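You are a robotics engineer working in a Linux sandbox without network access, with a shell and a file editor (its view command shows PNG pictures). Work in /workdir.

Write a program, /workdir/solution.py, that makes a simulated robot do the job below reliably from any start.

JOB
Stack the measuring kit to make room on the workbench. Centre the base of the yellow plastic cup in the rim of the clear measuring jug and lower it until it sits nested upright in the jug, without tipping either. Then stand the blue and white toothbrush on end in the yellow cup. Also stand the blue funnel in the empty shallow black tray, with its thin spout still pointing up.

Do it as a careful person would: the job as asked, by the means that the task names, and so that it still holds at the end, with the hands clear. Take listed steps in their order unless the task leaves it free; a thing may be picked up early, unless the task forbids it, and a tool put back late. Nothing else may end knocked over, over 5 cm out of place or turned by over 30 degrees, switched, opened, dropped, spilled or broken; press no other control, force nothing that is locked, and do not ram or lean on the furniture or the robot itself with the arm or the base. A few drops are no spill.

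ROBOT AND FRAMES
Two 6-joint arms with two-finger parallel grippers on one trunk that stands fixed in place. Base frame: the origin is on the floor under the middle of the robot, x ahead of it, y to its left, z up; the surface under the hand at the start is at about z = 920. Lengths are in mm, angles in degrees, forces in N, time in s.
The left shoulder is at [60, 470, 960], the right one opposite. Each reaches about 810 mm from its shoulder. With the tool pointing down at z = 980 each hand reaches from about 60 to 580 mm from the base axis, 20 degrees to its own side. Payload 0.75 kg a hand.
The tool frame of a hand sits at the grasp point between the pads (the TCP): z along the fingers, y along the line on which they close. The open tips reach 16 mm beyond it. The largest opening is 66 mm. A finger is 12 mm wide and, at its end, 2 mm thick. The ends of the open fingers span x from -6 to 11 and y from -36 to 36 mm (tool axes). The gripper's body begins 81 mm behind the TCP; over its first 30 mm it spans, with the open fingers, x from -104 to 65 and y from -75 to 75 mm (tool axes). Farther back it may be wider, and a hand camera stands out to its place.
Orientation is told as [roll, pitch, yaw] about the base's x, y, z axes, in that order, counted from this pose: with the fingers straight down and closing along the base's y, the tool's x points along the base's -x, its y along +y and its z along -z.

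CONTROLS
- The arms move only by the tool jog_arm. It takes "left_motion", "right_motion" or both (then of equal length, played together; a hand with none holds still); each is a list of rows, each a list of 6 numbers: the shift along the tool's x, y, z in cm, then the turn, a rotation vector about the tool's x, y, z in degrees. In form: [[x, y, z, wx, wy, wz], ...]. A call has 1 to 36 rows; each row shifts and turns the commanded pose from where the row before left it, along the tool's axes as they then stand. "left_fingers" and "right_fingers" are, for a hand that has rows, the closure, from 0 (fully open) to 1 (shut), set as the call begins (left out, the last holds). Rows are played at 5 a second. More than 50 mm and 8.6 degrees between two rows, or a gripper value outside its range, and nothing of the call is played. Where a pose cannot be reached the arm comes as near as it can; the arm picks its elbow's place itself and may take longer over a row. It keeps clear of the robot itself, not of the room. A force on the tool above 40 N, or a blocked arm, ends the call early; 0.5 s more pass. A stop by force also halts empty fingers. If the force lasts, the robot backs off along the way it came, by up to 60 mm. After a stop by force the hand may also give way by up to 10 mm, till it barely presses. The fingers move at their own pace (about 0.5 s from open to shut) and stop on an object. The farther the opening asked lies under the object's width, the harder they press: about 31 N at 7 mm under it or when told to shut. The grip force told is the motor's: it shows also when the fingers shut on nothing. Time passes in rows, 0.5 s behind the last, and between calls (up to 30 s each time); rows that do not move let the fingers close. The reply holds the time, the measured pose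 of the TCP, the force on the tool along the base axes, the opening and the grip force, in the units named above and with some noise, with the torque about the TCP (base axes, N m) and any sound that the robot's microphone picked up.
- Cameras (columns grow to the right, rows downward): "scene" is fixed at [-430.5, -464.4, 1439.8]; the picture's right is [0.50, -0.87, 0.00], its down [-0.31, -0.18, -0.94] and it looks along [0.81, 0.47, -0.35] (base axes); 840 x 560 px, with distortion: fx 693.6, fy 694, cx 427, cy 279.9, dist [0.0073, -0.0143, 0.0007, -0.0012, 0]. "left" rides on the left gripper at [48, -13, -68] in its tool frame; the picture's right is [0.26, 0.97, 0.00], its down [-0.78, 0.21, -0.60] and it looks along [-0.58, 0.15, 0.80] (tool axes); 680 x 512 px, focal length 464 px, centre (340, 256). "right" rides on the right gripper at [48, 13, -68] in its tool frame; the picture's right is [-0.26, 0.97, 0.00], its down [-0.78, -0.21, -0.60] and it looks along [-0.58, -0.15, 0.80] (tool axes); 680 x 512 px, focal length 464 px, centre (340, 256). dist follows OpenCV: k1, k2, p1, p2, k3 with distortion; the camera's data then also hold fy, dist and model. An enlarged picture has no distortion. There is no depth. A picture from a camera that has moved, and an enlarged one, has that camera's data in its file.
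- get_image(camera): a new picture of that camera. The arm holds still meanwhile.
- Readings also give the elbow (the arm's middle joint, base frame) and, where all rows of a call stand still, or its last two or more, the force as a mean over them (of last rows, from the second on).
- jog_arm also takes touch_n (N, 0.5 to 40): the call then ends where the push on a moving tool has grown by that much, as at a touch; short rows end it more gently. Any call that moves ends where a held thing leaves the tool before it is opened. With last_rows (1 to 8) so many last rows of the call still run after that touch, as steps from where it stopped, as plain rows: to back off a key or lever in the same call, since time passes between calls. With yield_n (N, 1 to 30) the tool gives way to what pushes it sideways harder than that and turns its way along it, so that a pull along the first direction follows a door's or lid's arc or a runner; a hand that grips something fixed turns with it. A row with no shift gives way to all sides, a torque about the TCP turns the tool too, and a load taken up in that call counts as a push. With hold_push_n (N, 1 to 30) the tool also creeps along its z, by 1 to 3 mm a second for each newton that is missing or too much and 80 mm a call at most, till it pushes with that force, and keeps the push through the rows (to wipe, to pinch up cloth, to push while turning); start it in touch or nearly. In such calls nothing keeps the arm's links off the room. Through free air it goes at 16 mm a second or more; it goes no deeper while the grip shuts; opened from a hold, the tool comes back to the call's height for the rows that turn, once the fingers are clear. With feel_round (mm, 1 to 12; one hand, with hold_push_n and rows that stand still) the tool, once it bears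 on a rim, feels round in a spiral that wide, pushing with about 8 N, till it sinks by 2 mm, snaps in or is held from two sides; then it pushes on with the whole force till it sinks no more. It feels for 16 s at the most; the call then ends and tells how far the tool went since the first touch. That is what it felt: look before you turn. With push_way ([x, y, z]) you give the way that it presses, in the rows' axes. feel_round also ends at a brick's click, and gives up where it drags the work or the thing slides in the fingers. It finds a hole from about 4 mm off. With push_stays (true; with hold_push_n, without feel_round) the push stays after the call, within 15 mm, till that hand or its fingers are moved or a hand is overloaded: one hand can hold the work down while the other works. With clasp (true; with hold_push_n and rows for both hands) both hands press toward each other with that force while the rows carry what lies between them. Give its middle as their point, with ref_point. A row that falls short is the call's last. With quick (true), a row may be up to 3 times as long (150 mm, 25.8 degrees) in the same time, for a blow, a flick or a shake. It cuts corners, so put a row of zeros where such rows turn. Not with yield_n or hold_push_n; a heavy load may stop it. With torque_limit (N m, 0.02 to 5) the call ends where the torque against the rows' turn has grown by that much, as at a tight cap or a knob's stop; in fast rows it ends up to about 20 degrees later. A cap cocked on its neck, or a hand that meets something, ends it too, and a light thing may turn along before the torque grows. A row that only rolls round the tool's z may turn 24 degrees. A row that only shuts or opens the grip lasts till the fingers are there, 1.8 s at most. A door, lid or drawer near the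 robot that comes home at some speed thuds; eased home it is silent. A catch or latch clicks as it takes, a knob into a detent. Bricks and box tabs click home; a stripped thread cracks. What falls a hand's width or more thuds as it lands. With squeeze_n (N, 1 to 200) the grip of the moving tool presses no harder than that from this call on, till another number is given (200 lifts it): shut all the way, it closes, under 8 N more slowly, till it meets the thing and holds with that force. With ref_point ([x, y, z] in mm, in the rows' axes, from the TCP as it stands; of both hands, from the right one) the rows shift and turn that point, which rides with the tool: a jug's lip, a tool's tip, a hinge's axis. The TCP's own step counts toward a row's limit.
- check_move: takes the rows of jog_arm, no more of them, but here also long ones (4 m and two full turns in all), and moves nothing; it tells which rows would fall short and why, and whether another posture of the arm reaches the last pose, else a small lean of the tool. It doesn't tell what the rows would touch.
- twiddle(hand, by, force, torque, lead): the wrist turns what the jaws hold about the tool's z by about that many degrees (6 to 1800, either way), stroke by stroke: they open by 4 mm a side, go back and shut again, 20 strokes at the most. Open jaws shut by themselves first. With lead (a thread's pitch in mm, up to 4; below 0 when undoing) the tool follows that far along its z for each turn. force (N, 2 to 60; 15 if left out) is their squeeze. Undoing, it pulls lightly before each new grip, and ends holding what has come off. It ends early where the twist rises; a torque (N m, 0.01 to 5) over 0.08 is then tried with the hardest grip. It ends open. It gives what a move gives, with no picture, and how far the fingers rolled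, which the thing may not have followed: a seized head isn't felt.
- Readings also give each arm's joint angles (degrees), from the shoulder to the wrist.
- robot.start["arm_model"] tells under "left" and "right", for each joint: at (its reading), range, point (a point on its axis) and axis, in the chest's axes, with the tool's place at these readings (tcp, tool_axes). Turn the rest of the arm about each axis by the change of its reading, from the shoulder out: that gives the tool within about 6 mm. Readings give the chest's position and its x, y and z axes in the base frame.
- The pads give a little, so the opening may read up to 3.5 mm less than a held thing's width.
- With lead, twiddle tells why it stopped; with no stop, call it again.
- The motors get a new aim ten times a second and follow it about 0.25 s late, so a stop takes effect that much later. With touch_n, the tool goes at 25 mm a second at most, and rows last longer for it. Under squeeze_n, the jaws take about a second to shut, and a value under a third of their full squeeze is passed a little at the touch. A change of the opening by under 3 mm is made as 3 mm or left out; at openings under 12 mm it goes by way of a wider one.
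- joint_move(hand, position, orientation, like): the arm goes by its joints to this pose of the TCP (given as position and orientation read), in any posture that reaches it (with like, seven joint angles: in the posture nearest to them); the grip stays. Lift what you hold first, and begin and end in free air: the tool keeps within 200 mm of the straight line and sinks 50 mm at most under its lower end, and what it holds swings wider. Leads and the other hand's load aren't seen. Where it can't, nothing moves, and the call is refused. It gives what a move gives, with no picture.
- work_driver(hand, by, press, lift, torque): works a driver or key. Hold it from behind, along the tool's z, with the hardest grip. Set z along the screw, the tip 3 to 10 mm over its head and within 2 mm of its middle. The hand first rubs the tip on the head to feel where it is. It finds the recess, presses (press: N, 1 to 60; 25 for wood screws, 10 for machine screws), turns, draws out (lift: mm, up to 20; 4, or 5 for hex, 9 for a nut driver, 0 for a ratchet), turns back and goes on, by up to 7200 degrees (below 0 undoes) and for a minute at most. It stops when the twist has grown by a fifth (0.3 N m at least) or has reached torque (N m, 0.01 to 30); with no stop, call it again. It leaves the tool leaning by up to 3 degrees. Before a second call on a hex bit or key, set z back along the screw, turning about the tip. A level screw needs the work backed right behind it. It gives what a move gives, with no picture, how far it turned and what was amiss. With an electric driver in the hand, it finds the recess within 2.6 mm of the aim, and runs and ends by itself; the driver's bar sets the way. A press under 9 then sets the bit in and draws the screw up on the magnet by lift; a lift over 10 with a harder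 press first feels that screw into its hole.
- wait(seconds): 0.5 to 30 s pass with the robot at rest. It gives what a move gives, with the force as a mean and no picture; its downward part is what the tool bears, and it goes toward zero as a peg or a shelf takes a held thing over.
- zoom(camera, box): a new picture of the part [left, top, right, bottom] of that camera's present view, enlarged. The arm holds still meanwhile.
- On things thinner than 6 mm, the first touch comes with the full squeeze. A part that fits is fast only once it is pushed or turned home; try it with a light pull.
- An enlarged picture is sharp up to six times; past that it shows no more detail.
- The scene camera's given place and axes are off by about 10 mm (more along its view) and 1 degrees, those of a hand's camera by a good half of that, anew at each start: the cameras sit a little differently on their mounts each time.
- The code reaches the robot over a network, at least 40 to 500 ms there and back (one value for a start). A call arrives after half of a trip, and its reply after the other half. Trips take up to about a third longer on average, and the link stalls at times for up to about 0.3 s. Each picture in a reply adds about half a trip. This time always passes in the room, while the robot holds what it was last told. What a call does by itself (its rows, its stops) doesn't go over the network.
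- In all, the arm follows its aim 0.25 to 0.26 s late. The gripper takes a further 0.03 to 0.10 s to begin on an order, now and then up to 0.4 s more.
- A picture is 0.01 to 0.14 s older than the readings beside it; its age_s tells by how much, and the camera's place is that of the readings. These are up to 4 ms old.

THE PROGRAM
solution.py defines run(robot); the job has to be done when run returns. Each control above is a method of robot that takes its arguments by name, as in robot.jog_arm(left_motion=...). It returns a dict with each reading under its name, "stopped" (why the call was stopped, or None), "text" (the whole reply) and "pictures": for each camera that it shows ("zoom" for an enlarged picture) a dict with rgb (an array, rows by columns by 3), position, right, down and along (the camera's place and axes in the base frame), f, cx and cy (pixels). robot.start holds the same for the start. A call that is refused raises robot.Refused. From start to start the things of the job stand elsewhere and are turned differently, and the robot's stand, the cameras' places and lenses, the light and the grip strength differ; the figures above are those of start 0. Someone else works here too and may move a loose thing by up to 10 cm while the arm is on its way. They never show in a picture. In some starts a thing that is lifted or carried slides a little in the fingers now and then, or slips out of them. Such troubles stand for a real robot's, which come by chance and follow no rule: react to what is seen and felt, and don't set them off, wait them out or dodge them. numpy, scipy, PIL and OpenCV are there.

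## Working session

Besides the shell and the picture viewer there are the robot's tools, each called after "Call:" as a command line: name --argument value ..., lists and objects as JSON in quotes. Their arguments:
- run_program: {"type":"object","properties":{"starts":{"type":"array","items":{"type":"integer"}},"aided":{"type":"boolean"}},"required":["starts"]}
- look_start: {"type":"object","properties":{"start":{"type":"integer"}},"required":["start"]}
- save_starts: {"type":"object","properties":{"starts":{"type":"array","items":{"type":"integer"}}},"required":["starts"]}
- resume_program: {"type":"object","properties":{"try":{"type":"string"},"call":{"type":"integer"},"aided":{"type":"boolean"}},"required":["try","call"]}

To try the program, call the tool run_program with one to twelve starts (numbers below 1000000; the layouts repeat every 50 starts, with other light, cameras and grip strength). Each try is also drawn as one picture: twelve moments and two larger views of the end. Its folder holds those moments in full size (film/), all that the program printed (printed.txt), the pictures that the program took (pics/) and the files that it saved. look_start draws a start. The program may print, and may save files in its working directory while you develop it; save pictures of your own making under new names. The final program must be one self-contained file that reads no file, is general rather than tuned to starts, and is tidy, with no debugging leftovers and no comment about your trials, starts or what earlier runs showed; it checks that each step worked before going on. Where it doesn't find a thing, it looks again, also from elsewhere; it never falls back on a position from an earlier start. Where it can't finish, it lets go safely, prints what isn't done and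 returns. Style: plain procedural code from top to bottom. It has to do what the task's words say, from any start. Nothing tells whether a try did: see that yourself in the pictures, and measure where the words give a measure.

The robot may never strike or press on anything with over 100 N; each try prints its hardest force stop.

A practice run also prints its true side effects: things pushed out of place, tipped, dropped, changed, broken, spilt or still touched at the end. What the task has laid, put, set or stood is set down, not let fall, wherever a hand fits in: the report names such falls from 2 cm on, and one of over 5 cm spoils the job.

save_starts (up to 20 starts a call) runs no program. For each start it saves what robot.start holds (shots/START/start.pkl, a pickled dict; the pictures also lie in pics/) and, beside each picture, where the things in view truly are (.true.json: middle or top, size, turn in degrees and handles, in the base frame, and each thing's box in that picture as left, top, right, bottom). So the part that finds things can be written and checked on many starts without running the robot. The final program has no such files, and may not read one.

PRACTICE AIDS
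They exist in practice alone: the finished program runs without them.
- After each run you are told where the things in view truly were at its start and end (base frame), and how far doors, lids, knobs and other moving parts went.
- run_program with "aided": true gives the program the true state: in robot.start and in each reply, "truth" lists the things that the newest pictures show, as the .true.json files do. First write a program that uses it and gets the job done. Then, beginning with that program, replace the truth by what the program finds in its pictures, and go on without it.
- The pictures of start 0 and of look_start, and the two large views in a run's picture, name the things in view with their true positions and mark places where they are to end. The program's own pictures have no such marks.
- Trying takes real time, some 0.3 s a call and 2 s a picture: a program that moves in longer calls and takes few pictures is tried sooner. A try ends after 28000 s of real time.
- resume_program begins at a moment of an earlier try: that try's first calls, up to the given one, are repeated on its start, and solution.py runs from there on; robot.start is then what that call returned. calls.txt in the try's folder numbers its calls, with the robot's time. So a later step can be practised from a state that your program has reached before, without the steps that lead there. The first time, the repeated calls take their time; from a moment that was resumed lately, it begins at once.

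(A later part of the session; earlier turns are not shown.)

Call:
run_program --starts '[0,2,3,4,5,6]' --aided true

```text
start 0: the program ran to its end; ended at 283 s after 150 calls; force stops 0; side effects: none; picture: runs/010_start0/film.png
truly, at the start (base frame, mm): plastic cup middle [450.0, -270.0, 970.0], turned -90.0 degrees; jug top [411.0, -86.0, 924.0], turned 126.0 degrees; cleaning toothbrush middle [332.0, -357.0, 928.0], turned 171.0 degrees; beaker top [450.0, -270.0, 924.0], turned -90.0 degrees; funnel middle [376.0, 361.0, 982.0], turned 55.0 degrees; draining tray top [404.0, 136.0, 922.0], turned 88.0 degrees; hex key middle [350.0, -490.0, 922.0], turned -10.0 degrees; usb stick middle [490.0, -510.0, 924.0], turned -30.0 degrees; wet cube middle [570.0, -480.0, 939.0], turned -70.0 degrees; wet pawn middle [570.0, -400.0, 949.0], turned -90.0 degrees; smudged paper towel middle [374.0, -736.0, 922.0], its own corners [[278.0, -563.0, 923.0], [208.0, -832.0, 896.0], [470.0, -909.0, 923.0], [547.0, -640.0, 923.0]], 100% lying open; drip tray middle [630.0, -440.0, 929.0], turned -90.0 degrees; washer start key middle [619.0, -275.0, 966.0], slid to -0.0 (shut 0.0, open 2.0); silicone mat middle [418.0, -797.0, 921.0], its own corners [[270.0, -557.0, 921.0], [254.0, -1026.0, 921.0], [566.0, -1037.0, 921.0], [582.0, -568.0, 921.0]], 100% lying open; draining tray middle [404.0, 136.0, 929.0], turned 88.0 degrees; curing box door middle [624.0, 203.0, 1113.0], turned to 0.0 degrees (shut 0.0, open 110.0)
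truly, at the end (base frame, mm): plastic cup middle [420.0, -91.0, 974.0], turned -93.0 degrees; jug top [411.0, -86.0, 924.0], turned 126.0 degrees; cleaning toothbrush middle [428.0, -74.0, 1014.0], turned 69.0 degrees; beaker top [420.0, -91.0, 928.0], turned -93.0 degrees; funnel middle [410.0, 140.0, 986.0], turned 46.0 degrees; hex key middle [350.0, -490.0, 922.0], turned -10.0 degrees; usb stick middle [490.0, -510.0, 924.0], turned -30.0 degrees; wet cube middle [570.0, -480.0, 939.0], turned -70.0 degrees; wet pawn middle [570.0, -400.0, 949.0], turned -90.0 degrees; smudged paper towel middle [374.0, -736.0, 922.0], its own corners [[278.0, -563.0, 923.0], [208.0, -832.0, 896.0], [470.0, -909.0, 923.0], [547.0, -640.0, 923.0]], 100% lying open; curing box door middle [624.0, 203.0, 1113.0], turned to 0.0 degrees (shut 0.0, open 110.0); drip tray middle [630.0, -440.0, 929.0], turned -90.0 degrees; washer start key middle [619.0, -275.0, 966.0], slid to -0.0 (shut 0.0, open 2.0); draining tray middle [404.0, 136.0, 929.0], turned 88.0 degrees; measuring jug middle [402.0, -74.0, 992.0], turned 126.0 degrees
truly, parts that move: washer start key slides from 0 (shut) to 2 (open) mm: -0 at the start, -0 to -0 on the way, -0 at the end; curing box door turns from 0 (shut) to 110 (open) degrees: 0 at the start, 0 to 0 on the way, 0 at the end; washer timer dial turns from 0 (shut) to 180 (open) degrees: 0 at the start, 0 to 0 on the way, 0 at the end; curing box timer dial turns from 0 (shut) to 180 (open) degrees: 0 at the start, 0 to 0 on the way, 0 at the end; curing box start key slides from 0 (shut) to 2 (open) mm: -0 at the start, -0 to -0 on the way, -0 at the end; bench scale tare button slides from 0 (shut) to 2 (open) mm: -0 at the start, -0 to -0 on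 the way, -0 at the end
 [-10.8  -0.4   0. ] [414.9 -91.4 924.2] 0.10333281723632542 0.7727272727272727
[78] post cup [-2.8  9.8  0. ]
[83] close brush 91 0.87 [-2.1 -0.5  0. ]
[85] close brush 91 0.78 [-1.9  0.6  0. ]
[93] brush down [-0.6 -0.1  0.1] 25.000000000000004
[94]       T cleaning toothbrush [332.0, -357.0, 929.0] tilt 4 yaw 171.0
[94] gap 8.4
[95]       T cleaning toothbrush [333.0, -356.0, 953.0] tilt 3 yaw 171.0
[96]       T cleaning toothbrush [331.0, -355.0, 1199.0] tilt 3 yaw 172.0
[97]       T cleaning toothbrush [423.0, -82.0, 1191.0] tilt 82 yaw 86.0
[98] watch cup [-0.1  0.2  0. ]
[98] in hand 40 0.52 [-38.7  -0.6  37.2] [ 50.6   1.4 -26.8] was [-39.2   0.2  32.7] [ 51.9  -0.1 -24.3] gap 8.4
[99]       T cleaning toothbrush [428.0, -87.0, 1169.0] tilt 78 yaw 71.0
[100]       T cleaning toothbrush [428.0, -86.0, 1169.0] tilt 78 yaw 71.0
[100] watch cup [-0. -0.  0.]
[100] in hand 32 0.44 [-40.    0.1  36.8] [ 50.9   0.9 -26.2] was [-38.7  -0.6  37.2] [ 50.6   1.4 -26.8] gap 8.4
[101]       T cleaning toothbrush [429.0, -73.0, 1038.0] tilt 76 yaw 66.0
[102]       T cleaning toothbrush [430.0, -71.0, 1021.0] tilt 75 yaw 68.0
[102] down [ 0.5 -0.2  0.9]
[104]       T plastic cup [420.0, -91.0, 974.0] tilt 0 yaw -93.0
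[104]       T cleaning toothbrush [428.0, -74.0, 1014.0] tilt 61 yaw 69.0
[109] stands 0.8334455490112305
[115] in tray [-213.1  -41.8    2.3] 0.9840206706361885 0.8222222222222222
[118] post tray [0.1 6.7 0. ]
[122] close funnel 117 0.84 [0.8 0.4 0. ]
[124] close funnel 58 0.5 [ 1.6 -0.5  0. ]
[131]       T funnel [376.0, 362.0, 983.0] tilt 0 yaw 55.0
[131] gap 15.1
[132]       T funnel [377.0, 361.0, 1016.0] tilt 0 yaw 55.0
[133] in hand 79 0.63 [ 17.1  -0.  118. ] [ -4.5  -0.1 -57.1] was [ 15.2   0.4 121.5] [ -6.  -0. -57.] gap 15.1
[134]       T funnel [412.0, 143.0, 1013.0] tilt 2 yaw 45.0
[135] watch tray [ 0.2 -0.3  0. ]
[136] in hand 104 0.56 [ 17.4  -0.9 116.9] [ -4.4   0.2 -57.1] was [ 17.1  -0.  118. ] [ -4.5  -0.1 -57.1] gap 15.1
[137]       T funnel [411.0, 140.0, 996.0] tilt 3 yaw 45.0
[138]       T funnel [410.0, 140.0, 1002.0] tilt 2 yaw 46.0
[139]       T funnel [410.0, 142.0, 1004.0] tilt 2 yaw 46.0
[140]       T funnel [410.0, 140.0, 1005.0] tilt 2 yaw 46.0
[141]       T funnel [410.0, 140.0, 986.0] tilt 0 yaw 46.0
[141] down [-1.   0.3  6.9]
[148] in tray [-3.7  0.6  8.5] 2.8342874747044995 0.8395061728395061
[150] done: the cup nested in the jug
[150] done: the toothbrush stood in the cup
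[150] done: the funnel stood in the tray

start 2: the program ran to its end; ended at 364 s after 160 calls; force stops 0; side effects: none; picture: runs/010_start2/film.png
truly, at the start (base frame, mm): plastic cup middle [523.0, -278.0, 970.0], turned -90.0 degrees; jug top [563.0, -148.0, 924.0], turned 177.0 degrees; cleaning toothbrush middle [454.0, -350.0, 928.0], turned 7.0 degrees; beaker top [523.0, -278.0, 924.0], turned -90.0 degrees; funnel middle [531.0, 362.0, 982.0], turned -158.0 degrees; draining tray top [501.0, 128.0, 922.0], turned 86.0 degrees; hex key middle [450.0, -490.0, 922.0], turned -10.0 degrees; usb stick middle [590.0, -510.0, 924.0], turned -30.0 degrees; smudged paper towel middle [474.0, -736.0, 922.0], its own corners [[378.0, -563.0, 923.0], [308.0, -832.0, 896.0], [570.0, -909.0, 923.0], [647.0, -640.0, 923.0]], 100% lying open; wet cube middle [670.0, -480.0, 939.0], turned -70.0 degrees; wet pawn middle [670.0, -400.0, 949.0], turned -90.0 degrees; measuring jug middle [548.0, -147.0, 992.0], turned 177.0 degrees
truly, at the end (base frame, mm): plastic cup middle [553.0, -138.0, 974.0], turned -101.0 degrees; jug top [563.0, -148.0, 924.0], turned 177.0 degrees; cleaning toothbrush middle [454.0, -350.0, 928.0], turned 7.0 degrees; beaker top [553.0, -138.0, 928.0], turned -101.0 degrees; funnel middle [500.0, 132.0, 986.0], turned 129.0 degrees; draining tray top [501.0, 128.0, 922.0], turned 86.0 degrees; hex key middle [450.0, -490.0, 922.0], turned -10.0 degrees; usb stick middle [590.0, -510.0, 924.0], turned -30.0 degrees
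truly, parts that move: washer timer dial turns from 0 (shut) to 180 (open) degrees: 0 at the start, 0 to 0 on the way, 0 at the end; washer start key slides from 0 (shut) to 2 (open) mm: -0 at the start, -0 to -0 on the way, -0 at the end; curing box door turns from 0 (shut) to 110 (open) degrees: 0 at the start, 0 to 0 on the way, 0 at the end; curing box timer dial turns from 0 (shut) to 180 (open) degrees: 0 at the start, 0 to 0 on the way, 0 at the end; curing box start key slides from 0 (shut) to 2 (open) mm: -0 at the start, -0 to -0 on the way, -0 at the end; bench scale tare button slides from 0 (shut) to 2 (open) mm: -0 at the start, -0 to -0 on the way, -0 at the end
-86.0
[59]       T plastic cup [558.0, -155.0, 1131.0] tilt 12 yaw -87.0
[60]       T plastic cup [557.0, -155.0, 1133.0] tilt 12 yaw -86.0
[61] watch jug [-0.8 -1.6  0. ]
[62]       T plastic cup [566.0, -150.0, 1031.0] tilt 1 yaw -98.0
[63]       T plastic cup [566.0, -150.0, 1030.0] tilt 1 yaw -98.0
[63] in hand 86 1.01 [ 40.8 -24.   96.3] [-21.7  -6.3 -52.6] was [ 39.2 -23.2  96.5] [-21.5  -6.2 -52.8] gap 3.3
[64]       T plastic cup [570.0, -149.0, 989.0] tilt 10 yaw -101.0
[65]       T plastic cup [570.0, -149.0, 988.0] tilt 10 yaw -100.0
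[66]       T plastic cup [565.0, -149.0, 979.0] tilt 15 yaw -99.0
[66] down [ 1.  -0.8  3.6]
[68]       T plastic cup [564.0, -149.0, 979.0] tilt 13 yaw -101.0
[69]       T plastic cup [553.0, -138.0, 974.0] tilt 0 yaw -101.0
[73] nested [  6. -14.   0.] [ 553.5 -143.7  923.8] 1.0079399195647232 0.8412698412698413
[75] post cup [0.2 6.3 0. ]
[81] close brush 1 0.02 [-0.1  0.6  0. ]
[81] the brush is not where it was
[84] post cup [-0.   6.4  0. ]
[92] close brush 3 0.06 [-0.1  0.7  0. ]
[92] the brush is not where it was
[95] post cup [-0.1  6.4  0. ]
[103] close brush 2 0.04 [-0.1  0.6  0. ]
[103] the brush is not where it was
[106] post cup [0.3 6.6 0. ]
[114] close brush 1 0.02 [-0.   0.2  0. ]
[114] the brush is not where it was
[121] in tray None 0.810083284805783 0.8554216867469879
[124] post tray [-0.1  4.5  0. ]
[126]       T funnel [543.0, 417.0, 982.0] tilt 0 yaw -161.0
[127] close funnel 7 0.06 [-1.  14.3  0. ]
[127] the funnel is not where it was
[133] in tray None 1.1718364820975573 0.8433734939759037
[135] post tray [0.2 4.7 0. ]
[138] close funnel 90 0.84 [ 1.3 -0.2  0. ]
[140] close funnel 70 0.69 [1.3 0.8 0. ]
[143] gap 15.2
[144]       T funnel [543.0, 418.0, 1019.0] tilt 0 yaw -162.0
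[145] in hand 70 0.62 [ 39.3   0.4 116. ] [-18.2  -0.5 -54.3] was [ 39.9   0.4 115.7] [-19.6  -0.1 -53.8] gap 15.2
[146]       T funnel [496.0, 135.0, 1017.0] tilt 2 yaw 129.0
[147] watch tray [ 0.6 -0.2  0. ]
[148] in hand 90 0.66 [ 41.3  -0.5 112.3] [-18.   -1.2 -54.4] was [ 39.3   0.4 116. ] [-18.2  -0.5 -54.3] gap 15.2
[149]       T funnel [497.0, 134.0, 1009.0] tilt 2 yaw 129.0
[150]       T funnel [497.0, 133.0, 1006.0] tilt 2 yaw 129.0
[151]       T funnel [500.0, 132.0, 986.0] tilt 0 yaw 129.0
[151] down [1.5 0.4 4.4]
[158] in tray [-4.7 -7.   5.3] 2.598970220549052 0.8589743589743589
[160] done: the cup nested in the jug
[160] NOT done: the toothbrush stood in the cup
[160] done: the funnel stood in the tray

start 3: the program ran to its end; ended at 296 s after 147 calls; force stops 0; side effects: none; picture: runs/010_start3/film.png
truly, at the start (base frame, mm): plastic cup middle [437.0, -271.0, 970.0], turned -119.0 degrees; jug top [357.0, -50.0, 924.0], turned 105.0 degrees; cleaning toothbrush middle [313.0, -267.0, 928.0], turned -120.0 degrees; beaker top [437.0, -271.0, 924.0], turned -119.0 degrees; funnel middle [378.0, 418.0, 982.0], turned -114.0 degrees; draining tray top [335.0, 221.0, 922.0], turned 88.0 degrees; hex key middle [350.0, -440.0, 922.0], turned -10.0 degrees; usb stick middle [490.0, -460.0, 924.0], turned -30.0 degrees; smudged paper towel middle [374.0, -686.0, 922.0], its own corners [[278.0, -513.0, 923.0], [208.0, -782.0, 896.0], [470.0, -859.0, 923.0], [547.0, -590.0, 923.0]], 100% lying open; draining tray middle [335.0, 221.0, 929.0], turned 88.0 degrees; wet cube middle [570.0, -430.0, 939.0], turned -70.0 degrees; wet pawn middle [570.0, -350.0, 949.0], turned -90.0 degrees; silicone mat middle [418.0, -747.0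, 921.0], its own corners [[270.0, -507.0, 921.0], [254.0, -976.0, 921.0], [566.0, -987.0, 921.0], [582.0, -518.0, 921.0]], 100% lying open; curing box door middle [624.0, 253.0, 1113.0], turned to 0.0 degrees (shut 0.0, open 110.0); stained paper towel middle [402.0, -790.0, 923.0], its own corners [[275.0, -643.0, 923.0], [260.0, -923.0, 923.0], [529.0, -937.0, 923.0], [544.0, -657.0, 923.0]], 100% lying open; drip tray middle [630.0, -390.0, 929.0], turned -90.0 degrees
truly, at the end (base frame, mm): plastic cup middle [356.0, -50.0, 974.0], turned -113.0 degrees; jug top [357.0, -50.0, 924.0], turned 105.0 degrees; cleaning toothbrush middle [375.0, -35.0, 1021.0], turned 39.0 degrees; beaker top [356.0, -50.0, 928.0], turned -113.0 degrees; funnel middle [331.0, 213.0, 986.0], turned -135.0 degrees; hex key middle [350.0, -440.0, 922.0], turned -10.0 degrees; usb stick middle [490.0, -460.0, 924.0], turned -30.0 degrees; draining tray middle [335.0, 221.0, 929.0], turned 88.0 degrees; smudged paper towel middle [374.0, -686.0, 922.0], its own corners [[278.0, -513.0, 923.0], [208.0, -782.0, 896.0], [470.0, -859.0, 923.0], [547.0, -590.0, 923.0]], 100% lying open; wet cube middle [570.0, -430.0, 939.0], turned -70.0 degrees; curing box door middle [624.0, 253.0, 1113.0], turned to 0.0 degrees (shut 0.0, open 110.0); wet pawn middle [570.0, -350.0, 949.0], turned -90.0 degrees; silicone mat middle [418.0, -747.0, 921.0], its own corners [[270.0, -507.0, 921.0], [254.0, -976.0, 921.0], [566.0, -987.0, 921.0], [582.0, -518.0, 921.0]], 100% lying open; tongs middle [560.0, 229.0, 935.0], turned -90.0 degrees
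truly, parts that move: curing box door turns from 0 (shut) to 110 (open) degrees: 0 at the start, 0 to 0 on the way, 0 at the end; washer timer dial turns from 0 (shut) to 180 (open) degrees: 0 at the start, 0 to 0 on the way, 0 at the end; washer start key slides from 0 (shut) to 2 (open) mm: -0 at the start, -0 to -0 on the way, -0 at the end; curing box timer dial turns from 0 (shut) to 180 (open) degrees: 0 at the start, 0 to 0 on the way, 0 at the end; curing box start key slides from 0 (shut) to 2 (open) mm: -0 at the start, -0 to -0 on the way, -0 at the end; bench scale tare button slides from 0 (shut) to 2 (open) mm: -0 at the start, -0 to -0 on the way, -0 at the end
0, -52.0, 976.0] tilt 5 yaw -113.0
[69]       T plastic cup [356.0, -50.0, 974.0] tilt 0 yaw -113.0
[73] nested [ 1.2 -0.4  0. ] [359.9 -52.1 926.8] 0.42780325876742215 1.0
[75] post cup [-4.2  6.1  0. ]
[83] close brush 96 0.85 [-2.1 -1.9  0. ]
[85] close brush 83 0.72 [-1.5 -2.1  0. ]
[94] brush down [-0.6  0.7  1.8] 25.000000000000004
[95]       T cleaning toothbrush [313.0, -265.0, 929.0] tilt 1 yaw -122.0
[95] gap 8.3
[96]       T cleaning toothbrush [314.0, -268.0, 943.0] tilt 8 yaw -122.0
[97]       T cleaning toothbrush [312.0, -267.0, 1186.0] tilt 9 yaw -120.0
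[98]       T cleaning toothbrush [361.0, -43.0, 1184.0] tilt 89 yaw -20.0
[99]       T cleaning toothbrush [362.0, -37.0, 1188.0] tilt 90 yaw 157.0
[100] watch cup [-0.2 -0.2  0. ]
[100] in hand 34 0.43 [-38.2   0.9  42.8] [ 48.2  -1.2 -31. ] was [-37.6  -1.1  33.8] [ 51.9   0.3 -24.3] gap 7.5
[101]       T cleaning toothbrush [359.0, -42.0, 1179.0] tilt 82 yaw 38.0
[102] watch cup [-0.3  0.1  0. ]
[102] in hand 31 0.4 [-39.9   0.7  41.5] [ 45.5  -1.  -34.9] was [-38.2   0.9  42.8] [ 48.2  -1.2 -31. ] gap 7.5
[103]       T cleaning toothbrush [374.0, -35.0, 1038.0] tilt 74 yaw 37.0
[104]       T cleaning toothbrush [375.0, -35.0, 1021.0] tilt 74 yaw 38.0
[104] down [ 1.  -2.1 -0.7]
[105]       T cleaning toothbrush [375.0, -35.0, 1020.0] tilt 74 yaw 38.0
[106]       T cleaning toothbrush [375.0, -35.0, 1021.0] tilt 74 yaw 39.0
[111] stands 0.8658946844247671
[117] in tray [204.4 -42.5   0.1] 1.161878463820273 0.7849462365591398
[119] post tray [0.1 4.6 0. ]
[123] close funnel 106 0.74 [0.3 0.4 0. ]
[125] close funnel 71 0.58 [0.9 0.2 0. ]
[130]       T funnel [378.0, 418.0, 983.0] tilt 0 yaw -114.0
[130] gap 15.1
[131]       T funnel [379.0, 418.0, 1017.0] tilt 0 yaw -114.0
[132] in hand 99 0.7 [ 16.1   0.6 116.7] [ -4.1  -0.2 -57.2] was [ 14.3   0.5 120.3] [ -5.8  -0.1 -57. ] gap 15.1
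[133]       T funnel [332.0, 216.0, 1012.0] tilt 2 yaw -134.0
[134] watch tray [ 0.1 -0.5  0. ]
[135] in hand 113 0.62 [ 15.7  -0.6 116.2] [ -4.1  -0.  -57.2] was [ 16.1   0.6 116.7] [ -4.1  -0.2 -57.2] gap 15.1
[136]       T funnel [332.0, 213.0, 1003.0] tilt 2 yaw -135.0
[137]       T funnel [330.0, 215.0, 1003.0] tilt 2 yaw -135.0
[138]       T funnel [331.0, 213.0, 986.0] tilt 0 yaw -135.0
[138] down [-0.6 -0.9  6.3]
[145] in tray [-1.2 -3.8  6.9] 1.7545379240154477 0.7802197802197802
[147] done: the cup nested in the jug
[147] done: the toothbrush stood in the cup
[147] done: the funnel stood in the tray

start 4: the program ran to its end; ended at 401 s after 195 calls; force stops 1, the hardest at 40 N; side effects: none; picture: runs/010_start4/film.png
truly, at the start (base frame, mm): plastic cup middle [326.0, -302.0, 970.0], turned 65.0 degrees; cleaning toothbrush middle [319.0, -426.0, 928.0], turned 173.0 degrees; beaker top [326.0, -302.0, 924.0], turned 65.0 degrees; funnel middle [409.0, 386.0, 982.0], turned 149.0 degrees; hex key middle [350.0, -540.0, 922.0], turned -10.0 degrees; usb stick middle [490.0, -560.0, 924.0], turned -30.0 degrees; wet pawn middle [570.0, -450.0, 949.0], turned -90.0 degrees; wet cube middle [570.0, -530.0, 939.0], turned -70.0 degrees; washer start key middle [619.0, -325.0, 966.0], slid to -0.0 (shut 0.0, open 2.0); smudged paper towel middle [374.0, -786.0, 922.0], its own corners [[278.0, -613.0, 923.0], [208.0, -882.0, 896.0], [470.0, -959.0, 923.0], [547.0, -690.0, 923.0]], 100% lying open; drip tray middle [630.0, -490.0, 929.0], turned -90.0 degrees; washer timer dial middle [608.0, -255.0, 966.0], turned to 0.0 degrees (shut 0.0, open 180.0); wet tower middle [670.0, -530.0, 960.0], turned -30.0 degrees;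 wet bracket middle [670.0, -450.0, 946.0], turned -50.0 degrees; measuring jug middle [409.0, -88.0, 992.0], turned -86.0 degrees; draining tray middle [387.0, 108.0, 929.0], turned -172.0 degrees
truly, at the end (base frame, mm): plastic cup middle [408.0, -71.0, 974.0], turned 77.0 degrees; cleaning toothbrush middle [430.0, -61.0, 1021.0], turned 7.0 degrees; funnel middle [383.0, 110.0, 986.0], turned 149.0 degrees; hex key middle [350.0, -540.0, 922.0], turned -10.0 degrees; usb stick middle [490.0, -560.0, 924.0], turned -30.0 degrees; wet pawn middle [570.0, -450.0, 949.0], turned -90.0 degrees; wet cube middle [570.0, -530.0, 939.0], turned -70.0 degrees; washer start key middle [619.0, -325.0, 966.0], slid to -0.0 (shut 0.0, open 2.0); washer timer dial middle [608.0, -255.0, 966.0], turned to 0.0 degrees (shut 0.0, open 180.0); drip tray middle [630.0, -490.0, 929.0], turned -90.0 degrees; curing box door middle [624.0, 153.0, 1113.0], turned to 0.0 degrees (shut 0.0, open 110.0)
truly, parts that move: washer start key slides from 0 (shut) to 2 (open) mm: -0 at the start, -0 to -0 on the way, -0 at the end; washer timer dial turns from 0 (shut) to 180 (open) degrees: 0 at the start, 0 to 0 on the way, 0 at the end; curing box door turns from 0 (shut) to 110 (open) degrees: 0 at the start, 0 to 0 on the way, 0 at the end; curing box start key slides from 0 (shut) to 2 (open) mm: -0 at the start, -0 to -0 on the way, -0 at the end; curing box timer dial turns from 0 (shut) to 180 (open) degrees: 0 at the start, 0 to 0 on the way, 0 at the end
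5.000000000000004
[137]       T cleaning toothbrush [317.0, -423.0, 928.0] tilt 5 yaw 175.0
[137] gap 8.3
[138]       T cleaning toothbrush [316.0, -421.0, 952.0] tilt 5 yaw 176.0
[139]       T cleaning toothbrush [315.0, -421.0, 1198.0] tilt 5 yaw 176.0
[140]       T cleaning toothbrush [396.0, -159.0, 1203.0] tilt 67 yaw -65.0
[141]       T cleaning toothbrush [418.0, -67.0, 1187.0] tilt 82 yaw 49.0
[142] watch cup [ 0.4 -0.3  0. ]
[142] in hand 28 0.37 [-43.2   1.8  35.8] [ 51.5  -0.9 -25.1] was [-38.7   0.7  32.4] [ 51.8  -0.3 -24.4] gap 8.5
[143]       T cleaning toothbrush [417.0, -63.0, 1164.0] tilt 81 yaw 46.0
[144] watch cup [ 0.6 -0.5  0. ]
[144] in hand 32 0.44 [-43.3   2.9  36.6] [ 51.5  -2.1 -25.1] was [-38.7   0.7  32.4] [ 51.8  -0.3 -24.4] gap 8.5
[145]       T cleaning toothbrush [410.0, -64.0, 1183.0] tilt 82 yaw 30.0
[146] watch cup [ 0.4 -0.3  0. ]
[146] in hand 33 0.43 [-43.3   5.   36. ] [ 51.2  -3.7 -25.5] was [-43.3   2.9  36.6] [ 51.5  -2.1 -25.1] gap 8.5
[147]       T cleaning toothbrush [425.0, -55.0, 1042.0] tilt 78 yaw 23.0
[148]       T cleaning toothbrush [426.0, -55.0, 1024.0] tilt 78 yaw 24.0
[148] down [ 0.2 -1.   0.4]
[150]       T cleaning toothbrush [429.0, -59.0, 1021.0] tilt 78 yaw 12.0
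[151]       T cleaning toothbrush [430.0, -61.0, 1021.0] tilt 78 yaw 7.0
[155] stands 0.8743387369009165
[162] in tray None 1.4132209117714063 0.8604651162790697
[164] post tray [1.  0.6 0. ]
[168] close funnel 108 0.79 [-1.1  0.6  0. ]
[170] close funnel 88 0.72 [0.5 0.1 0. ]
[176]       T funnel [410.0, 387.0, 982.0] tilt 0 yaw 149.0
[176] gap 15.0
[177]       T funnel [412.0, 386.0, 1017.0] tilt 0 yaw 149.0
[178] in hand 98 0.73 [ 16.8   0.8 117.9] [ -4.4  -0.3 -57.1] was [ 14.9   0.1 121.3] [ -6.2   0.  -57. ] gap 15.0
[179]       T funnel [383.0, 111.0, 1012.0] tilt 2 yaw 149.0
[180] watch tray [0.2 0.1 0. ]
[181] in hand 115 0.69 [ 15.9   0.2 118.6] [ -4.2   0.  -57.1] was [ 16.8   0.8 117.9] [ -4.4  -0.3 -57.1] gap 15.0
[182]       T funnel [382.0, 110.0, 999.0] tilt 3 yaw 149.0
[183]       T funnel [381.0, 109.0, 1003.0] tilt 2 yaw 149.0
[184]       T funnel [381.0, 112.0, 1005.0] tilt 2 yaw 149.0
[185]       T funnel [381.0, 111.0, 1010.0] tilt 2 yaw 149.0
[186]       T funnel [383.0, 110.0, 986.0] tilt 0 yaw 149.0
[186] down [0.4 0.9 3.9]
[192] in tray [ 3.9 -4.9  5.7] 3.370923494392364 0.8315789473684211
[195] done: the cup nested in the jug
[195] done: the toothbrush stood in the cup
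[195] done: the funnel stood in the tray

start 5: the program ran to its end; ended at 440 s after 212 calls; force stops 3, the hardest at 40 N; side effects: funnel was dropped, not set down; picture: runs/010_start5/film.png
truly, at the start (base frame, mm): plastic cup middle [530.0, -247.0, 970.0], turned 13.0 degrees; cleaning toothbrush middle [353.0, -371.0, 928.0], turned 134.0 degrees; beaker top [530.0, -247.0, 924.0], turned 13.0 degrees; funnel middle [475.0, 308.0, 982.0], turned 178.0 degrees; draining tray top [450.0, 120.0, 922.0], turned -90.0 degrees; hex key middle [400.0, -540.0, 922.0], turned -10.0 degrees; usb stick middle [540.0, -560.0, 924.0], turned -30.0 degrees; wet pawn middle [620.0, -450.0, 949.0], turned -90.0 degrees; wet cube middle [620.0, -530.0, 939.0], turned -70.0 degrees; smudged paper towel middle [424.0, -786.0, 922.0], its own corners [[328.0, -613.0, 923.0], [258.0, -882.0, 896.0], [520.0, -959.0, 923.0], [597.0, -690.0, 923.0]], 100% lying open; washer start key middle [669.0, -325.0, 966.0], slid to -0.0 (shut 0.0, open 2.0); draining tray middle [450.0, 120.0, 929.0], turned -90.0 degrees; drip tray middle [680.0, -490.0, 929.0], turned -90.0 degrees
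truly, at the end (base frame, mm): plastic cup middle [572.0, -218.0, 970.0], turned 15.0 degrees; cleaning toothbrush middle [583.0, -196.0, 1018.0], turned 47.0 degrees; beaker top [572.0, -218.0, 924.0], turned 15.0 degrees; funnel middle [535.0, 270.0, 993.0], turned 178.0 degrees; draining tray top [450.0, 120.0, 922.0], turned -90.0 degrees; hex key middle [400.0, -540.0, 922.0], turned -10.0 degrees; usb stick middle [540.0, -560.0, 924.0], turned -30.0 degrees; wet pawn middle [620.0, -450.0, 949.0], turned -90.0 degrees; wet cube middle [620.0, -530.0, 939.0], turned -70.0 degrees
truly, parts that move: washer start key slides from 0 (shut) to 2 (open) mm: -0 at the start, -0 to -0 on the way, -0 at the end; washer timer dial turns from 0 (shut) to 180 (open) degrees: 0 at the start, 0 to 0 on the way, 0 at the end; curing box door turns from 0 (shut) to 110 (open) degrees: 0 at the start, 0 to 0 on the way, 0 at the end; curing box timer dial turns from 0 (shut) to 180 (open) degrees: 0 at the start, 0 to 0 on the way, 0 at the end; curing box start key slides from 0 (shut) to 2 (open) mm: -0 at the start, -0 to -0 on the way, -0 at the end; bench scale tare button slides from 0 (shut) to 2 (open) mm: -0 at the start, -0 to -0 on the way, -0 at the end
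]
[118] close brush 46 0.85 [ 2.4 -0.9  0. ]
[120] close brush 51 0.91 [-0.4  0.9  0. ]
[127] brush down [-0.2  1.8  2.7] 24.99999999999999
[128]       T cleaning toothbrush [355.0, -372.0, 929.0] tilt 6 yaw 136.0
[128] right arm stopped: stopped in row 1 (right hand): the force on the tool passed its limit at 40 N (the readings are from after the stop); the commanded pose is now the measured one
[128] gap 7.8
[129]       T cleaning toothbrush [355.0, -372.0, 947.0] tilt 6 yaw 135.0
[130]       T cleaning toothbrush [351.0, -378.0, 1193.0] tilt 6 yaw 135.0
[131]       T cleaning toothbrush [583.0, -222.0, 1190.0] tilt 82 yaw 46.0
[132] watch cup [ 0.4 -1.1  0. ]
[132] in hand 28 0.42 [48.3  0.3 35.7] [-50.9   0.4 -26.2] was [47.3  1.4 35.3] [-52.   -0.4 -24. ] gap 8.7
[133]       T cleaning toothbrush [577.0, -214.0, 1178.0] tilt 80 yaw 55.0
[134] watch cup [ 0.5 -1.3  0. ]
[134] in hand 36 0.55 [48.3 -1.1 35.8] [-51.6   1.5 -24.8] was [48.3  0.3 35.7] [-50.9   0.4 -26.2] gap 8.7
[135]       T cleaning toothbrush [584.0, -199.0, 1035.0] tilt 78 yaw 49.0
[136]       T cleaning toothbrush [583.0, -196.0, 1018.0] tilt 79 yaw 47.0
[136] down [-0.8  2.1 -2.3]
[138]       T cleaning toothbrush [583.0, -196.0, 1018.0] tilt 78 yaw 47.0
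[143] stands 0.8081863403320313
[150] in tray [183.4 -38.   -0.5] 1.0630544450229813 0.7976190476190477
[152] post tray [1.6 1.4 0. ]
[155] close funnel 104 0.73 [0.8 0.6 0. ]
[157] close funnel 79 0.68 [1.3 0.2 0. ]
[161] gap 15.2
[162]       T funnel [473.0, 308.0, 1018.0] tilt 0 yaw 178.0
[163] in hand 89 0.7 [ 17.2   0.5 116.5] [ -4.6  -0.2 -57.1] was [ 15.2   0.5 120.3] [ -6.   -0.2 -57. ] gap 15.2
[164]       T funnel [475.0, 307.0, 1117.0] tilt 2 yaw 178.0
[165]       T funnel [518.0, 267.0, 982.0] tilt 0 yaw 178.0
[172] in tray [144.6 -78.2   3.5] 3.5296780450416763 0.8020833333333334
[174] post tray [1.5 0.9 0. ]
[178] close funnel 105 0.75 [1.1 1.7 0. ]
[180] close funnel 70 0.61 [ 1.5 -0.2  0. ]
[187]       T funnel [519.0, 267.0, 984.0] tilt 0 yaw 178.0
[187] gap 14.9
[188]       T funnel [519.0, 268.0, 1018.0] tilt 0 yaw 178.0
[189] in hand 89 0.69 [ 19.2   0.3 118.4] [ -5.1  -0.  -57.1] was [ 16.8   0.2 121.9] [ -6.4  -0.1 -56.9] gap 14.9
[190]       T funnel [528.0, 263.0, 1115.0] tilt 14 yaw 179.0
[191]       T funnel [535.0, 270.0, 993.0] tilt 14 yaw 178.0
[193] looking round for the funnel
[212] done: the cup nested in the jug
[212] done: the toothbrush stood in the cup
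[212] NOT done: the funnel stood in the tray

start 6: the program crashed; ended at 415 s after 205 calls; force stops 2, the hardest at 40 N; side effects: none; picture: runs/010_start6/film.png
truly, at the start (base frame, mm): plastic cup middle [359.0, -297.0, 970.0], turned 60.0 degrees; cleaning toothbrush middle [412.0, -394.0, 928.0], turned -172.0 degrees; beaker top [359.0, -297.0, 924.0], turned 60.0 degrees; funnel middle [441.0, 362.0, 982.0], turned 77.0 degrees; draining tray top [371.0, 138.0, 922.0], turned -138.0 degrees; hex key middle [350.0, -490.0, 922.0], turned -10.0 degrees; usb stick middle [490.0, -510.0, 924.0], turned -30.0 degrees; wet cube middle [570.0, -480.0, 939.0], turned -70.0 degrees; wet pawn middle [570.0, -400.0, 949.0], turned -90.0 degrees; smudged paper towel middle [374.0, -736.0, 922.0], its own corners [[278.0, -563.0, 923.0], [208.0, -832.0, 896.0], [470.0, -909.0, 923.0], [547.0, -640.0, 923.0]], 100% lying open; drip tray middle [630.0, -440.0, 929.0], turned -90.0 degrees; draining tray middle [371.0, 138.0, 929.0], turned -138.0 degrees; silicone mat middle [418.0, -797.0, 921.0], its own corners [[270.0, -557.0, 921.0], [254.0, -1026.0, 921.0], [566.0, -1037.0, 921.0], [582.0, -568.0, 921.0]], 100% lying open; curing box door middle [624.0, 203.0, 1113.0], turned to 0.0 degrees (shut 0.0, open 110.0); wet tower middle [670.0, -480.0, 960.0], turned -30.0 degrees; measuring jug middle [364.0, -76.0, 992.0], turned 14.0 degrees
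truly, at the end (base frame, mm): plastic cup middle [350.0, -79.0, 974.0], turned 61.0 degrees; jug top [350.0, -80.0, 924.0], turned 15.0 degrees; cleaning toothbrush middle [366.0, -61.0, 1021.0], turned 50.0 degrees; beaker top [350.0, -79.0, 928.0], turned 61.0 degrees; funnel middle [441.0, 362.0, 982.0], turned 77.0 degrees; draining tray top [371.0, 138.0, 922.0], turned -138.0 degrees; draining tray middle [371.0, 138.0, 929.0], turned -138.0 degrees; hex key middle [350.0, -490.0, 922.0], turned -10.0 degrees; measuring jug middle [364.0, -76.0, 992.0], turned 15.0 degrees; usb stick middle [490.0, -510.0, 924.0], turned -30.0 degrees; wet pawn middle [570.0, -400.0, 949.0], turned -90.0 degrees; wet cube middle [570.0, -480.0, 939.0], turned -70.0 degrees; washer start key middle [619.0, -275.0, 966.0], slid to -0.0 (shut 0.0, open 2.0); washer timer dial middle [608.0, -205.0, 966.0], turned to 0.0 degrees (shut 0.0, open 180.0); drip tray middle [630.0, -440.0, 929.0], turned -90.0 degrees; curing box door middle [624.0, 203.0, 1113.0], turned to 0.0 degrees (shut 0.0, open 110.0)
truly, parts that move: curing box door turns from 0 (shut) to 110 (open) degrees: 0 at the start, 0 to 0 on the way, 0 at the end; washer timer dial turns from 0 (shut) to 180 (open) degrees: 0 at the start, 0 to 0 on the way, 0 at the end; washer start key slides from 0 (shut) to 2 (open) mm: -0 at the start, -0 to -0 on the way, -0 at the end; curing box timer dial turns from 0 (shut) to 180 (open) degrees: 0 at the start, 0 to 0 on the way, 0 at the end; curing box start key slides from 0 (shut) to 2 (open) mm: -0 at the start, -0 to -0 on the way, -0 at the end
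sh [413.0, -392.0, 948.0] tilt 4 yaw -171.0
[174]       T cleaning toothbrush [415.0, -393.0, 1193.0] tilt 4 yaw -172.0
[175]       T cleaning toothbrush [379.0, -116.0, 1187.0] tilt 76 yaw -40.0
[176]       T cleaning toothbrush [360.0, -67.0, 1191.0] tilt 82 yaw 50.0
[177] watch cup [0.1 0.1 0. ]
[177] in hand 46 0.61 [-37.8  -1.6  40.3] [ 52.3   2.9 -23.1] was [-38.3   0.7  33.6] [ 51.8  -0.1 -24.4] gap 7.7
[178]       T cleaning toothbrush [355.0, -69.0, 1175.0] tilt 83 yaw 73.0
[179] watch cup [-0.1  0.4  0. ]
[179] in hand 44 0.61 [-39.6   0.8  40.1] [ 52.    1.  -24.1] was [-37.8  -1.6  40.3] [ 52.3   2.9 -23.1] gap 7.7
[180]       T cleaning toothbrush [362.0, -66.0, 1038.0] tilt 78 yaw 49.0
[181]       T cleaning toothbrush [364.0, -64.0, 1022.0] tilt 78 yaw 49.0
[181] down [-0.2 -1.8  0.6]
[183]       T cleaning toothbrush [366.0, -61.0, 1021.0] tilt 76 yaw 50.0
[189] looking round for the cup
Traceback (most recent call last):
  File "solution.py", line 1183, in run
    try: _run(_Rec(robot))
         ~~~~^^^^^^^^^^^^^
  File "solution.py", line 1154, in run
    done['the toothbrush stood in the cup'] = done['the cup nested in the jug'] and stand_brush(right, left, scene)
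                                                                                    ~~~~~~~~~~~^^^^^^^^^^^^^^^^^^^^
  File "solution.py", line 1067, in stand_brush
    post(observer, scene, 'cup', 32)
    ~~~~^^^^^^^^^^^^^^^^^^^^^^^^^^^^
  File "solution.py", line 874, in post
    away = scene[name][0] - arm['shoulder']
           ~~~~~~~~~~~^^^
TypeError: 'NoneType' object is not subscriptable
Traceback (most recent call last):
  File "solution.py", line 1183, in run
    try: _run(_Rec(robot))
         ~~~~^^^^^^^^^^^^^
  File "solution.py", line 1154, in run
    done['the toothbrush stood in the cup'] = done['the cup nested in the jug'] and stand_brush(right, left, scene)
                                                                                    ~~~~~~~~~~~^^^^^^^^^^^^^^^^^^^^
  File "solution.py", line 1067, in stand_brush
    post(observer, scene, 'cup', 32)
    ~~~~^^^^^^^^^^^^^^^^^^^^^^^^^^^^
  File "solution.py", line 874, in post
    away = scene[name][0] - arm['shoulder']
           ~~~~~~~~~~~^^^
TypeError: 'NoneType' object is not subscriptable
```

```bash
cd /workdir; wc -l *.py | tail -20; for s in 4 5 6; do echo == $s; grep -v "toothbrush \[" runs/010_start$s/printed.txt | cut -c1-190 | head -62 | grep -v "funnel"; done
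```

```text
    89 ba.py
    63 ba2.py
    59 base.py
   436 core.py
    29 dev.py
    36 exp1.py
    12 exp2.py
    32 fing.py
   497 job.py
    14 mont.py
     6 poses.py
    39 rp.py
   226 see.py
    12 show.py
  1188 solution.py
    12 t.py
    18 tr.py
    12 viz.py
  2780 total
== 4
[16] cal 0.20087342902413918 [ 0.   0.   0.1  2.4 -0.  -3.1] [ 1.7 -1.9 -4.4  0.3 -0.3 -0.2]
[32] cal 0.27149049888923227 [ 0.  -0.5  0.9 -2.8  1.3  4.7] [  4.4  -4.2 -10.6  -0.1  -0.2  -0.3]
[36] nested None [ 324.8 -301.6  925. ] 0.7410199741167982 1.0
[38] post jug [ 2.4 -4.8  0. ]
[41]       T plastic cup [331.0, -308.0, 970.0] tilt 0 yaw 65.0
[42]       T plastic cup [341.0, -319.0, 970.0] tilt 0 yaw 65.0
[42] close cup 104 0.93 [  9.6 -11.5   0. ]
[42] the cup is not where it was
[43]       T plastic cup [375.0, -356.0, 970.0] tilt 0 yaw 64.0
[49] nested None [ 373.7 -356.1  925.4] 0.8516056646952993 1.0
[51] post jug [ 2.4 -4.   0. ]
[55] close cup 103 0.9 [-0.9  0.7  0. ]
[57] close cup 93 0.88 [-0.   0.3  0. ]
[61]       T plastic cup [375.0, -354.0, 970.0] tilt 1 yaw 67.0
[62]       T plastic cup [374.0, -356.0, 989.0] tilt 1 yaw 67.0
[63] in hand 79 0.9 [ 20.2 -27.3 100.8] [-10.6  -3.9 -56.2] was [ 20.3 -28.8 102.8] [ -9.9  -4.2 -56.3] gap 3.2
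[64]       T plastic cup [373.0, -357.0, 1146.0] tilt 1 yaw 67.0
[65]       T plastic cup [480.0, -208.0, 1136.0] tilt 9 yaw 92.0
[66] peek [0.  0.8 0. ]
[67]       T plastic cup [404.0, -78.0, 1131.0] tilt 9 yaw 92.0
[68]       T plastic cup [405.0, -78.0, 1130.0] tilt 9 yaw 91.0
[68] in hand 90 1.01 [ 20.7 -26.8 101.8] [-11.   -4.4 -56.1] was [ 20.2 -27.3 100.8] [-10.6  -3.9 -56.2] gap 3.2
[69]       T plastic cup [404.0, -76.0, 1127.0] tilt 9 yaw 92.0
[70]       T plastic cup [403.0, -78.0, 1132.0] tilt 9 yaw 92.0
[71]       T plastic cup [404.0, -79.0, 1133.0] tilt 9 yaw 92.0
[72] watch jug [-0.8  1.6  0. ]
[73]       T plastic cup [411.0, -73.0, 1030.0] tilt 1 yaw 80.0
[74] in hand 93 1.04 [ 20.7 -26.5 101.5] [-10.5  -4.3 -56.2] was [ 20.7 -26.8 101.8] [-11.   -4.4 -56.1] gap 3.2
[75]       T plastic cup [412.0, -75.0, 986.0] tilt 6 yaw 80.0
[76]       T plastic cup [413.0, -73.0, 985.0] tilt 6 yaw 80.0
[77]       T plastic cup [413.0, -73.0, 986.0] tilt 6 yaw 80.0
[78]       T plastic cup [414.0, -74.0, 987.0] tilt 5 yaw 81.0
[79]       T plastic cup [414.0, -74.0, 986.0] tilt 6 yaw 80.0
[80]       T plastic cup [415.0, -74.0, 977.0] tilt 9 yaw 80.0
[80] down [ 0.9 -0.5  3.3]
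[82]       T plastic cup [414.0, -74.0, 976.0] tilt 5 yaw 76.0
[83]       T plastic cup [408.0, -71.0, 974.0] tilt 0 yaw 77.0
[87] nested [ 1.2 -3.6  0. ] [406.4 -68.3 927.8] 0.4433870910143796 1.0
[89] post cup [-2.2  4.2  0. ]
[96] close brush 94 0.88 [-1.6  0.1  0. ]
[98] close brush 84 0.75 [-1.9  0.3  0. ]
[104] brush down [ 0.7 -0.2 -0.1] 25.000000000000018
[105] right arm stopped: stopped in row 1 (right hand): the force on the tool passed its limit at 40 N (the readings are from after the stop); the commanded pose is now the measured one
[105] gap 9.6
[110] watch cup [ 0.2 -0.3  0. ]
[110] in hand 7 0.09 [-45.4  -1.2  35.5] [ 52.8   1.4 -22.2] was [-38.    0.1  32.1] [ 51.8   0.  -24.6] gap 9.1
[112] watch cup [ 0.4 -0.5  0. ]
[112] in hand 13 0.18 [-30.3  -1.4  53.5] [ 46.6   1.5 -33.3] was [-38.    0.1  32.1] [ 51.8   0.  -24.6] gap 9.1
[114] down [ 1.4 -1.4  2. ]
[121] stands 0.0
[123] post cup [-1.9  4.2  0. ]
[130] close brush 93 0.86 [-1.7  0.1  0. ]
[132] close brush 84 0.76 [-1.8  0.2  0. ]
[136] brush down [-0.1 -0.5  0. ] 25.000000000000004
[137] gap 8.3
[142] watch cup [ 0.4 -0.3  0. ]
[142] in hand 28 0.37 [-43.2   1.8  35.8] [ 51.5  -0.9 -25.1] was [-38.7   0.7  32.4] [ 51.8  -0.3 -24.4] gap 8.5
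[144] watch cup [ 0.6 -0.5  0. ]
[144] in hand 32 0.44 [-43.3   2.9  36.6] [ 51.5  -2.1 -25.1] was [-38.7   0.7  32.4] [ 51.8  -0.3 -24.4] gap 8.5
[146] watch cup [ 0.4 -0.3  0. ]
[146] in hand 33 0.43 [-43.3   5.   36. ] [ 51.2  -3.7 -25.5] was [-43.3   2.9  36.6] [ 51.5  -2.1 -25.1] gap 8.5
[148] down [ 0.2 -1.   0.4]
== 5
[16] cal 0.29603027908344937 [ 0.   0.6 -1.  -2.5  1.8 -0.8] [ 3.7  7.4 -0.9  0.3  0.9 -0.5]
[32] cal 0.23799395378351212 [ 0.  -0.2  0.2 -2.1  1.1  2.2] [ 2.1  2.8  1.6 -0.3 -0.3 -0.2]
[35] nested None [ 527.5 -248.1  924.4] 0.6242143115683855 1.0
[37] post jug [-2.4  0.8  0. ]
[40] close cup 56 0.55 [ 0.4 -0.   0. ]
[41]       T plastic cup [572.0, -218.0, 970.0] tilt 0 yaw 15.0
[42] close cup 14 0.16 [9.5 2.9 0. ]
[42] the cup is not where it was
[48] nested None [ 568.7 -218.9  925.7] 0.4849583637629978 1.0
[50] post jug [-1.6  0.   0. ]
[53] close cup 49 0.52 [-0.5 -0.3  0. ]
[55] close cup 34 0.37 [-0.5  0.2  0. ]
[55] the cup is not where it was
[59] nested None [ 568.8 -218.7  925.7] 0.38306426849489167 1.0
[61] post jug [-2.4  0.8  0. ]
[64] close cup 68 0.72 [-0.5 -0.5  0. ]
[66] close cup 40 0.43 [-0.9 -0.   0. ]
[66] the cup is not where it was
[70] nested [-21.2   7.6   0. ] [ 568.8 -218.8  925.3] 0.3513549354899647 1.0
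[72] post cup [-2.1  0.6  0. ]
[80] close brush 54 0.83 [ 2.1 -0.9  0. ]
[82] close brush 54 0.93 [-0.5  1.3  0. ]
[88] brush down [0.2 0.9 2.6] 24.99999999999999
[89] right arm stopped: stopped in row 1 (right hand): the force on the tool passed its limit at 40 N (the readings are from after the stop); the commanded pose is now the measured one
[89] gap 15.2
[92] post cup [-1.5 -0.2  0. ]
[99] close brush 48 0.87 [ 2.4 -1.3  0. ]
[101] close brush 53 0.91 [-0.1  0.9  0. ]
[107] brush down [ 0.9 -0.2  2.8] 25.000000000000004
[108] right arm stopped: stopped in row 1 (right hand): the force on the tool passed its limit at 40 N (the readings are from after the stop); the commanded pose is now the measured one
[108] gap 16.4
[111] post cup [-1.4 -0.5  0. ]
[118] close brush 46 0.85 [ 2.4 -0.9  0. ]
[120] close brush 51 0.91 [-0.4  0.9  0. ]
[127] brush down [-0.2  1.8  2.7] 24.99999999999999
[128] right arm stopped: stopped in row 1 (right hand): the force on the tool passed its limit at 40 N (the readings are from after the stop); the commanded pose is now the measured one
[128] gap 7.8
[132] watch cup [ 0.4 -1.1  0. ]
[132] in hand 28 0.42 [48.3  0.3 35.7] [-50.9   0.4 -26.2] was [47.3  1.4 35.3] [-52.   -0.4 -24. ] gap 8.7
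[134] watch cup [ 0.5 -1.3  0. ]
[134] in hand 36 0.55 [48.3 -1.1 35.8] [-51.6   1.5 -24.8] was [48.3  0.3 35.7] [-50.9   0.4 -26.2] gap 8.7
[136] down [-0.8  2.1 -2.3]
[143] stands 0.8081863403320313
[150] in tray [183.4 -38.   -0.5] 1.0630544450229813 0.7976190476190477
[152] post tray [1.6 1.4 0. ]
[161] gap 15.2
[163] in hand 89 0.7 [ 17.2   0.5 116.5] [ -4.6  -0.2 -57.1] was [ 15.2   0.5 120.3] [ -6.   -0.2 -57. ] gap 15.2
[172] in tray [144.6 -78.2   3.5] 3.5296780450416763 0.8020833333333334
[174] post tray [1.5 0.9 0. ]
[187] gap 14.9
[189] in hand 89 0.69 [ 19.2   0.3 118.4] [ -5.1  -0.  -57.1] was [ 16.8   0.2 121.9] [ -6.4  -0.1 -56.9] gap 14.9
== 6
[16] cal 0.2050304443542994 [ 0.  -0.   0.  -2.7 -0.3  1.2] [-1.8 -6.7 -0.4  0.3 -0.   0.2]
[32] cal 0.22928915675588174 [ 0.   0.2 -0.3  1.7 -0.2  0.3] [ -4.9  -3.5 -15.4   0.3   0.3  -0.1]
[36] nested None [ 358.3 -301.1  926.1] 0.5742066845051464 1.0
[38] post jug [-1.6 -1.6  0. ]
[42] close cup 85 0.71 [ 0.5 -0.7  0. ]
[43]       T plastic cup [302.0, -251.0, 970.0] tilt 0 yaw 65.0
[44] close cup 0 0.0 [0. 0. 0.]
[44] the cup is not where it was
[51] nested None [ 302.  -255.5  925.3] 0.6955599254786576 1.0
[53] post jug [-0.8 -1.6  0. ]
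[57] close cup 77 0.65 [ 0.8 -0.6  0. ]
[59] close cup 61 0.52 [-0.3  0.4  0. ]
[66]       T plastic cup [302.0, -250.0, 971.0] tilt 1 yaw 67.0
[67]       T plastic cup [301.0, -251.0, 990.0] tilt 1 yaw 67.0
[68] in hand 106 1.03 [ 19.1 -27.   97.9] [-10.7  -3.9 -56.2] was [ 19.8 -27.9 101.5] [-10.1  -4.5 -56.2] gap 2.9
[69]       T plastic cup [298.0, -251.0, 1147.0] tilt 1 yaw 67.0
[70]       T plastic cup [422.0, -192.0, 1133.0] tilt 3 yaw 65.0
[71] peek [0.8 0.  0. ]
[72]       T plastic cup [351.0, -81.0, 1128.0] tilt 3 yaw 65.0
[73]       T plastic cup [352.0, -81.0, 1128.0] tilt 3 yaw 65.0
[73] in hand 102 1.06 [ 18.5 -27.1  98.3] [-10.5  -4.1 -56.2] was [ 19.1 -27.   97.9] [-10.7  -3.9 -56.2] gap 2.9
[74]       T plastic cup [350.0, -79.0, 1126.0] tilt 3 yaw 66.0
[75]       T plastic cup [350.0, -80.0, 1124.0] tilt 2 yaw 65.0
[76]       T plastic cup [349.0, -82.0, 1128.0] tilt 2 yaw 66.0
[77] watch jug [-0.8  0.8  0. ]
[78]       T plastic cup [351.0, -82.0, 1027.0] tilt 0 yaw 63.0
[79] in hand 109 1.04 [ 18.6 -26.9  98.6] [-10.4  -3.9 -56.2] was [ 18.5 -27.1  98.3] [-10.5  -4.1 -56.2] gap 2.9
[80]       T plastic cup [357.0, -82.0, 986.0] tilt 6 yaw 63.0
[81]       T plastic cup [357.0, -81.0, 986.0] tilt 6 yaw 63.0
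[82]       T plastic cup [357.0, -80.0, 986.0] tilt 6 yaw 64.0
[83]       T plastic cup [357.0, -80.0, 977.0] tilt 9 yaw 63.0
[83] down [ 0.7 -0.4  4.2]
[85]       T plastic cup [356.0, -80.0, 976.0] tilt 4 yaw 60.0
[86]       T plastic cup [350.0, -79.0, 974.0] tilt 0 yaw 61.0
[91] nested [-1.2 -6.   0. ] [350.3 -78.4 925.1] 0.32428300302361296 0.6363636363636364
[93] post cup [-2.9 10.4  0. ]
[99] close brush 95 0.86 [-0.1 -0.9  0. ]
[101] close brush 79 0.71 [-1.2 -0.   0. ]
[106] brush down [-0.   0.   1.3] 25.000000000000004
[107] right arm stopped: stopped in row 1 (right hand): the force on the tool passed its limit at 40 N (the readings are from after the stop); the commanded pose is now the measured one
[107] gap 12.5
[112] watch cup [-0.2  0.5  0. ]
[112] in hand 12 0.16 [-49.4  -3.4  14.8] [ 54.5   2.2 -17.7] was [-38.1   0.   33.7] [ 51.8  -0.1 -24.5] gap 12.7
[114] watch cup [-0.2  0.5  0. ]
[114] in hand 16 0.22 [-46.5  -4.5  21.9] [ 42.8   1.9 -38. ] was [-38.1   0.   33.7] [ 51.8  -0.1 -24.5] gap 12.7
[116] down [ 0.5 -1.1 -0.9]
[123] stands 0.0
[125] post cup [-2.6 10.3  0. ]
[131] close brush 94 0.85 [-0.4 -0.5  0. ]
[133] close brush 76 0.69 [-1.1 -0.5  0. ]
[140] brush down [ 0.1 -1.   1.2] 25.000000000000004
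[141] right arm stopped: stopped in row 1 (right hand): the force on the tool passed its limit at 40 N (the readings are from after the stop); the commanded pose is now the measured one
[141] gap 10.6
[146] watch cup [ 0.3 -0.2  0. ]
[146] in hand 6 0.08 [-45.1  -0.2  22.1] [ 52.2   0.3 -23.6] was [-38.1   1.   33.6] [ 51.8   0.  -24.5] gap 10.8
[148] watch cup [ 0.4 -0.3  0. ]
[148] in hand 15 0.21 [-43.4  -1.6   8.3] [ 52.5   0.9 -22.9] was [-38.1   1.   33.6] [ 51.8   0.  -24.5] gap 10.8
[150] down [-0.4 -1.2 -0.1]
[157] stands 0.0
[159] post cup [-3.5 10.6  0. ]
[165] close brush 96 0.86 [-0.5 -0.8  0. ]
[167] close brush 77 0.69 [-1.  -0.3  0. ]
```

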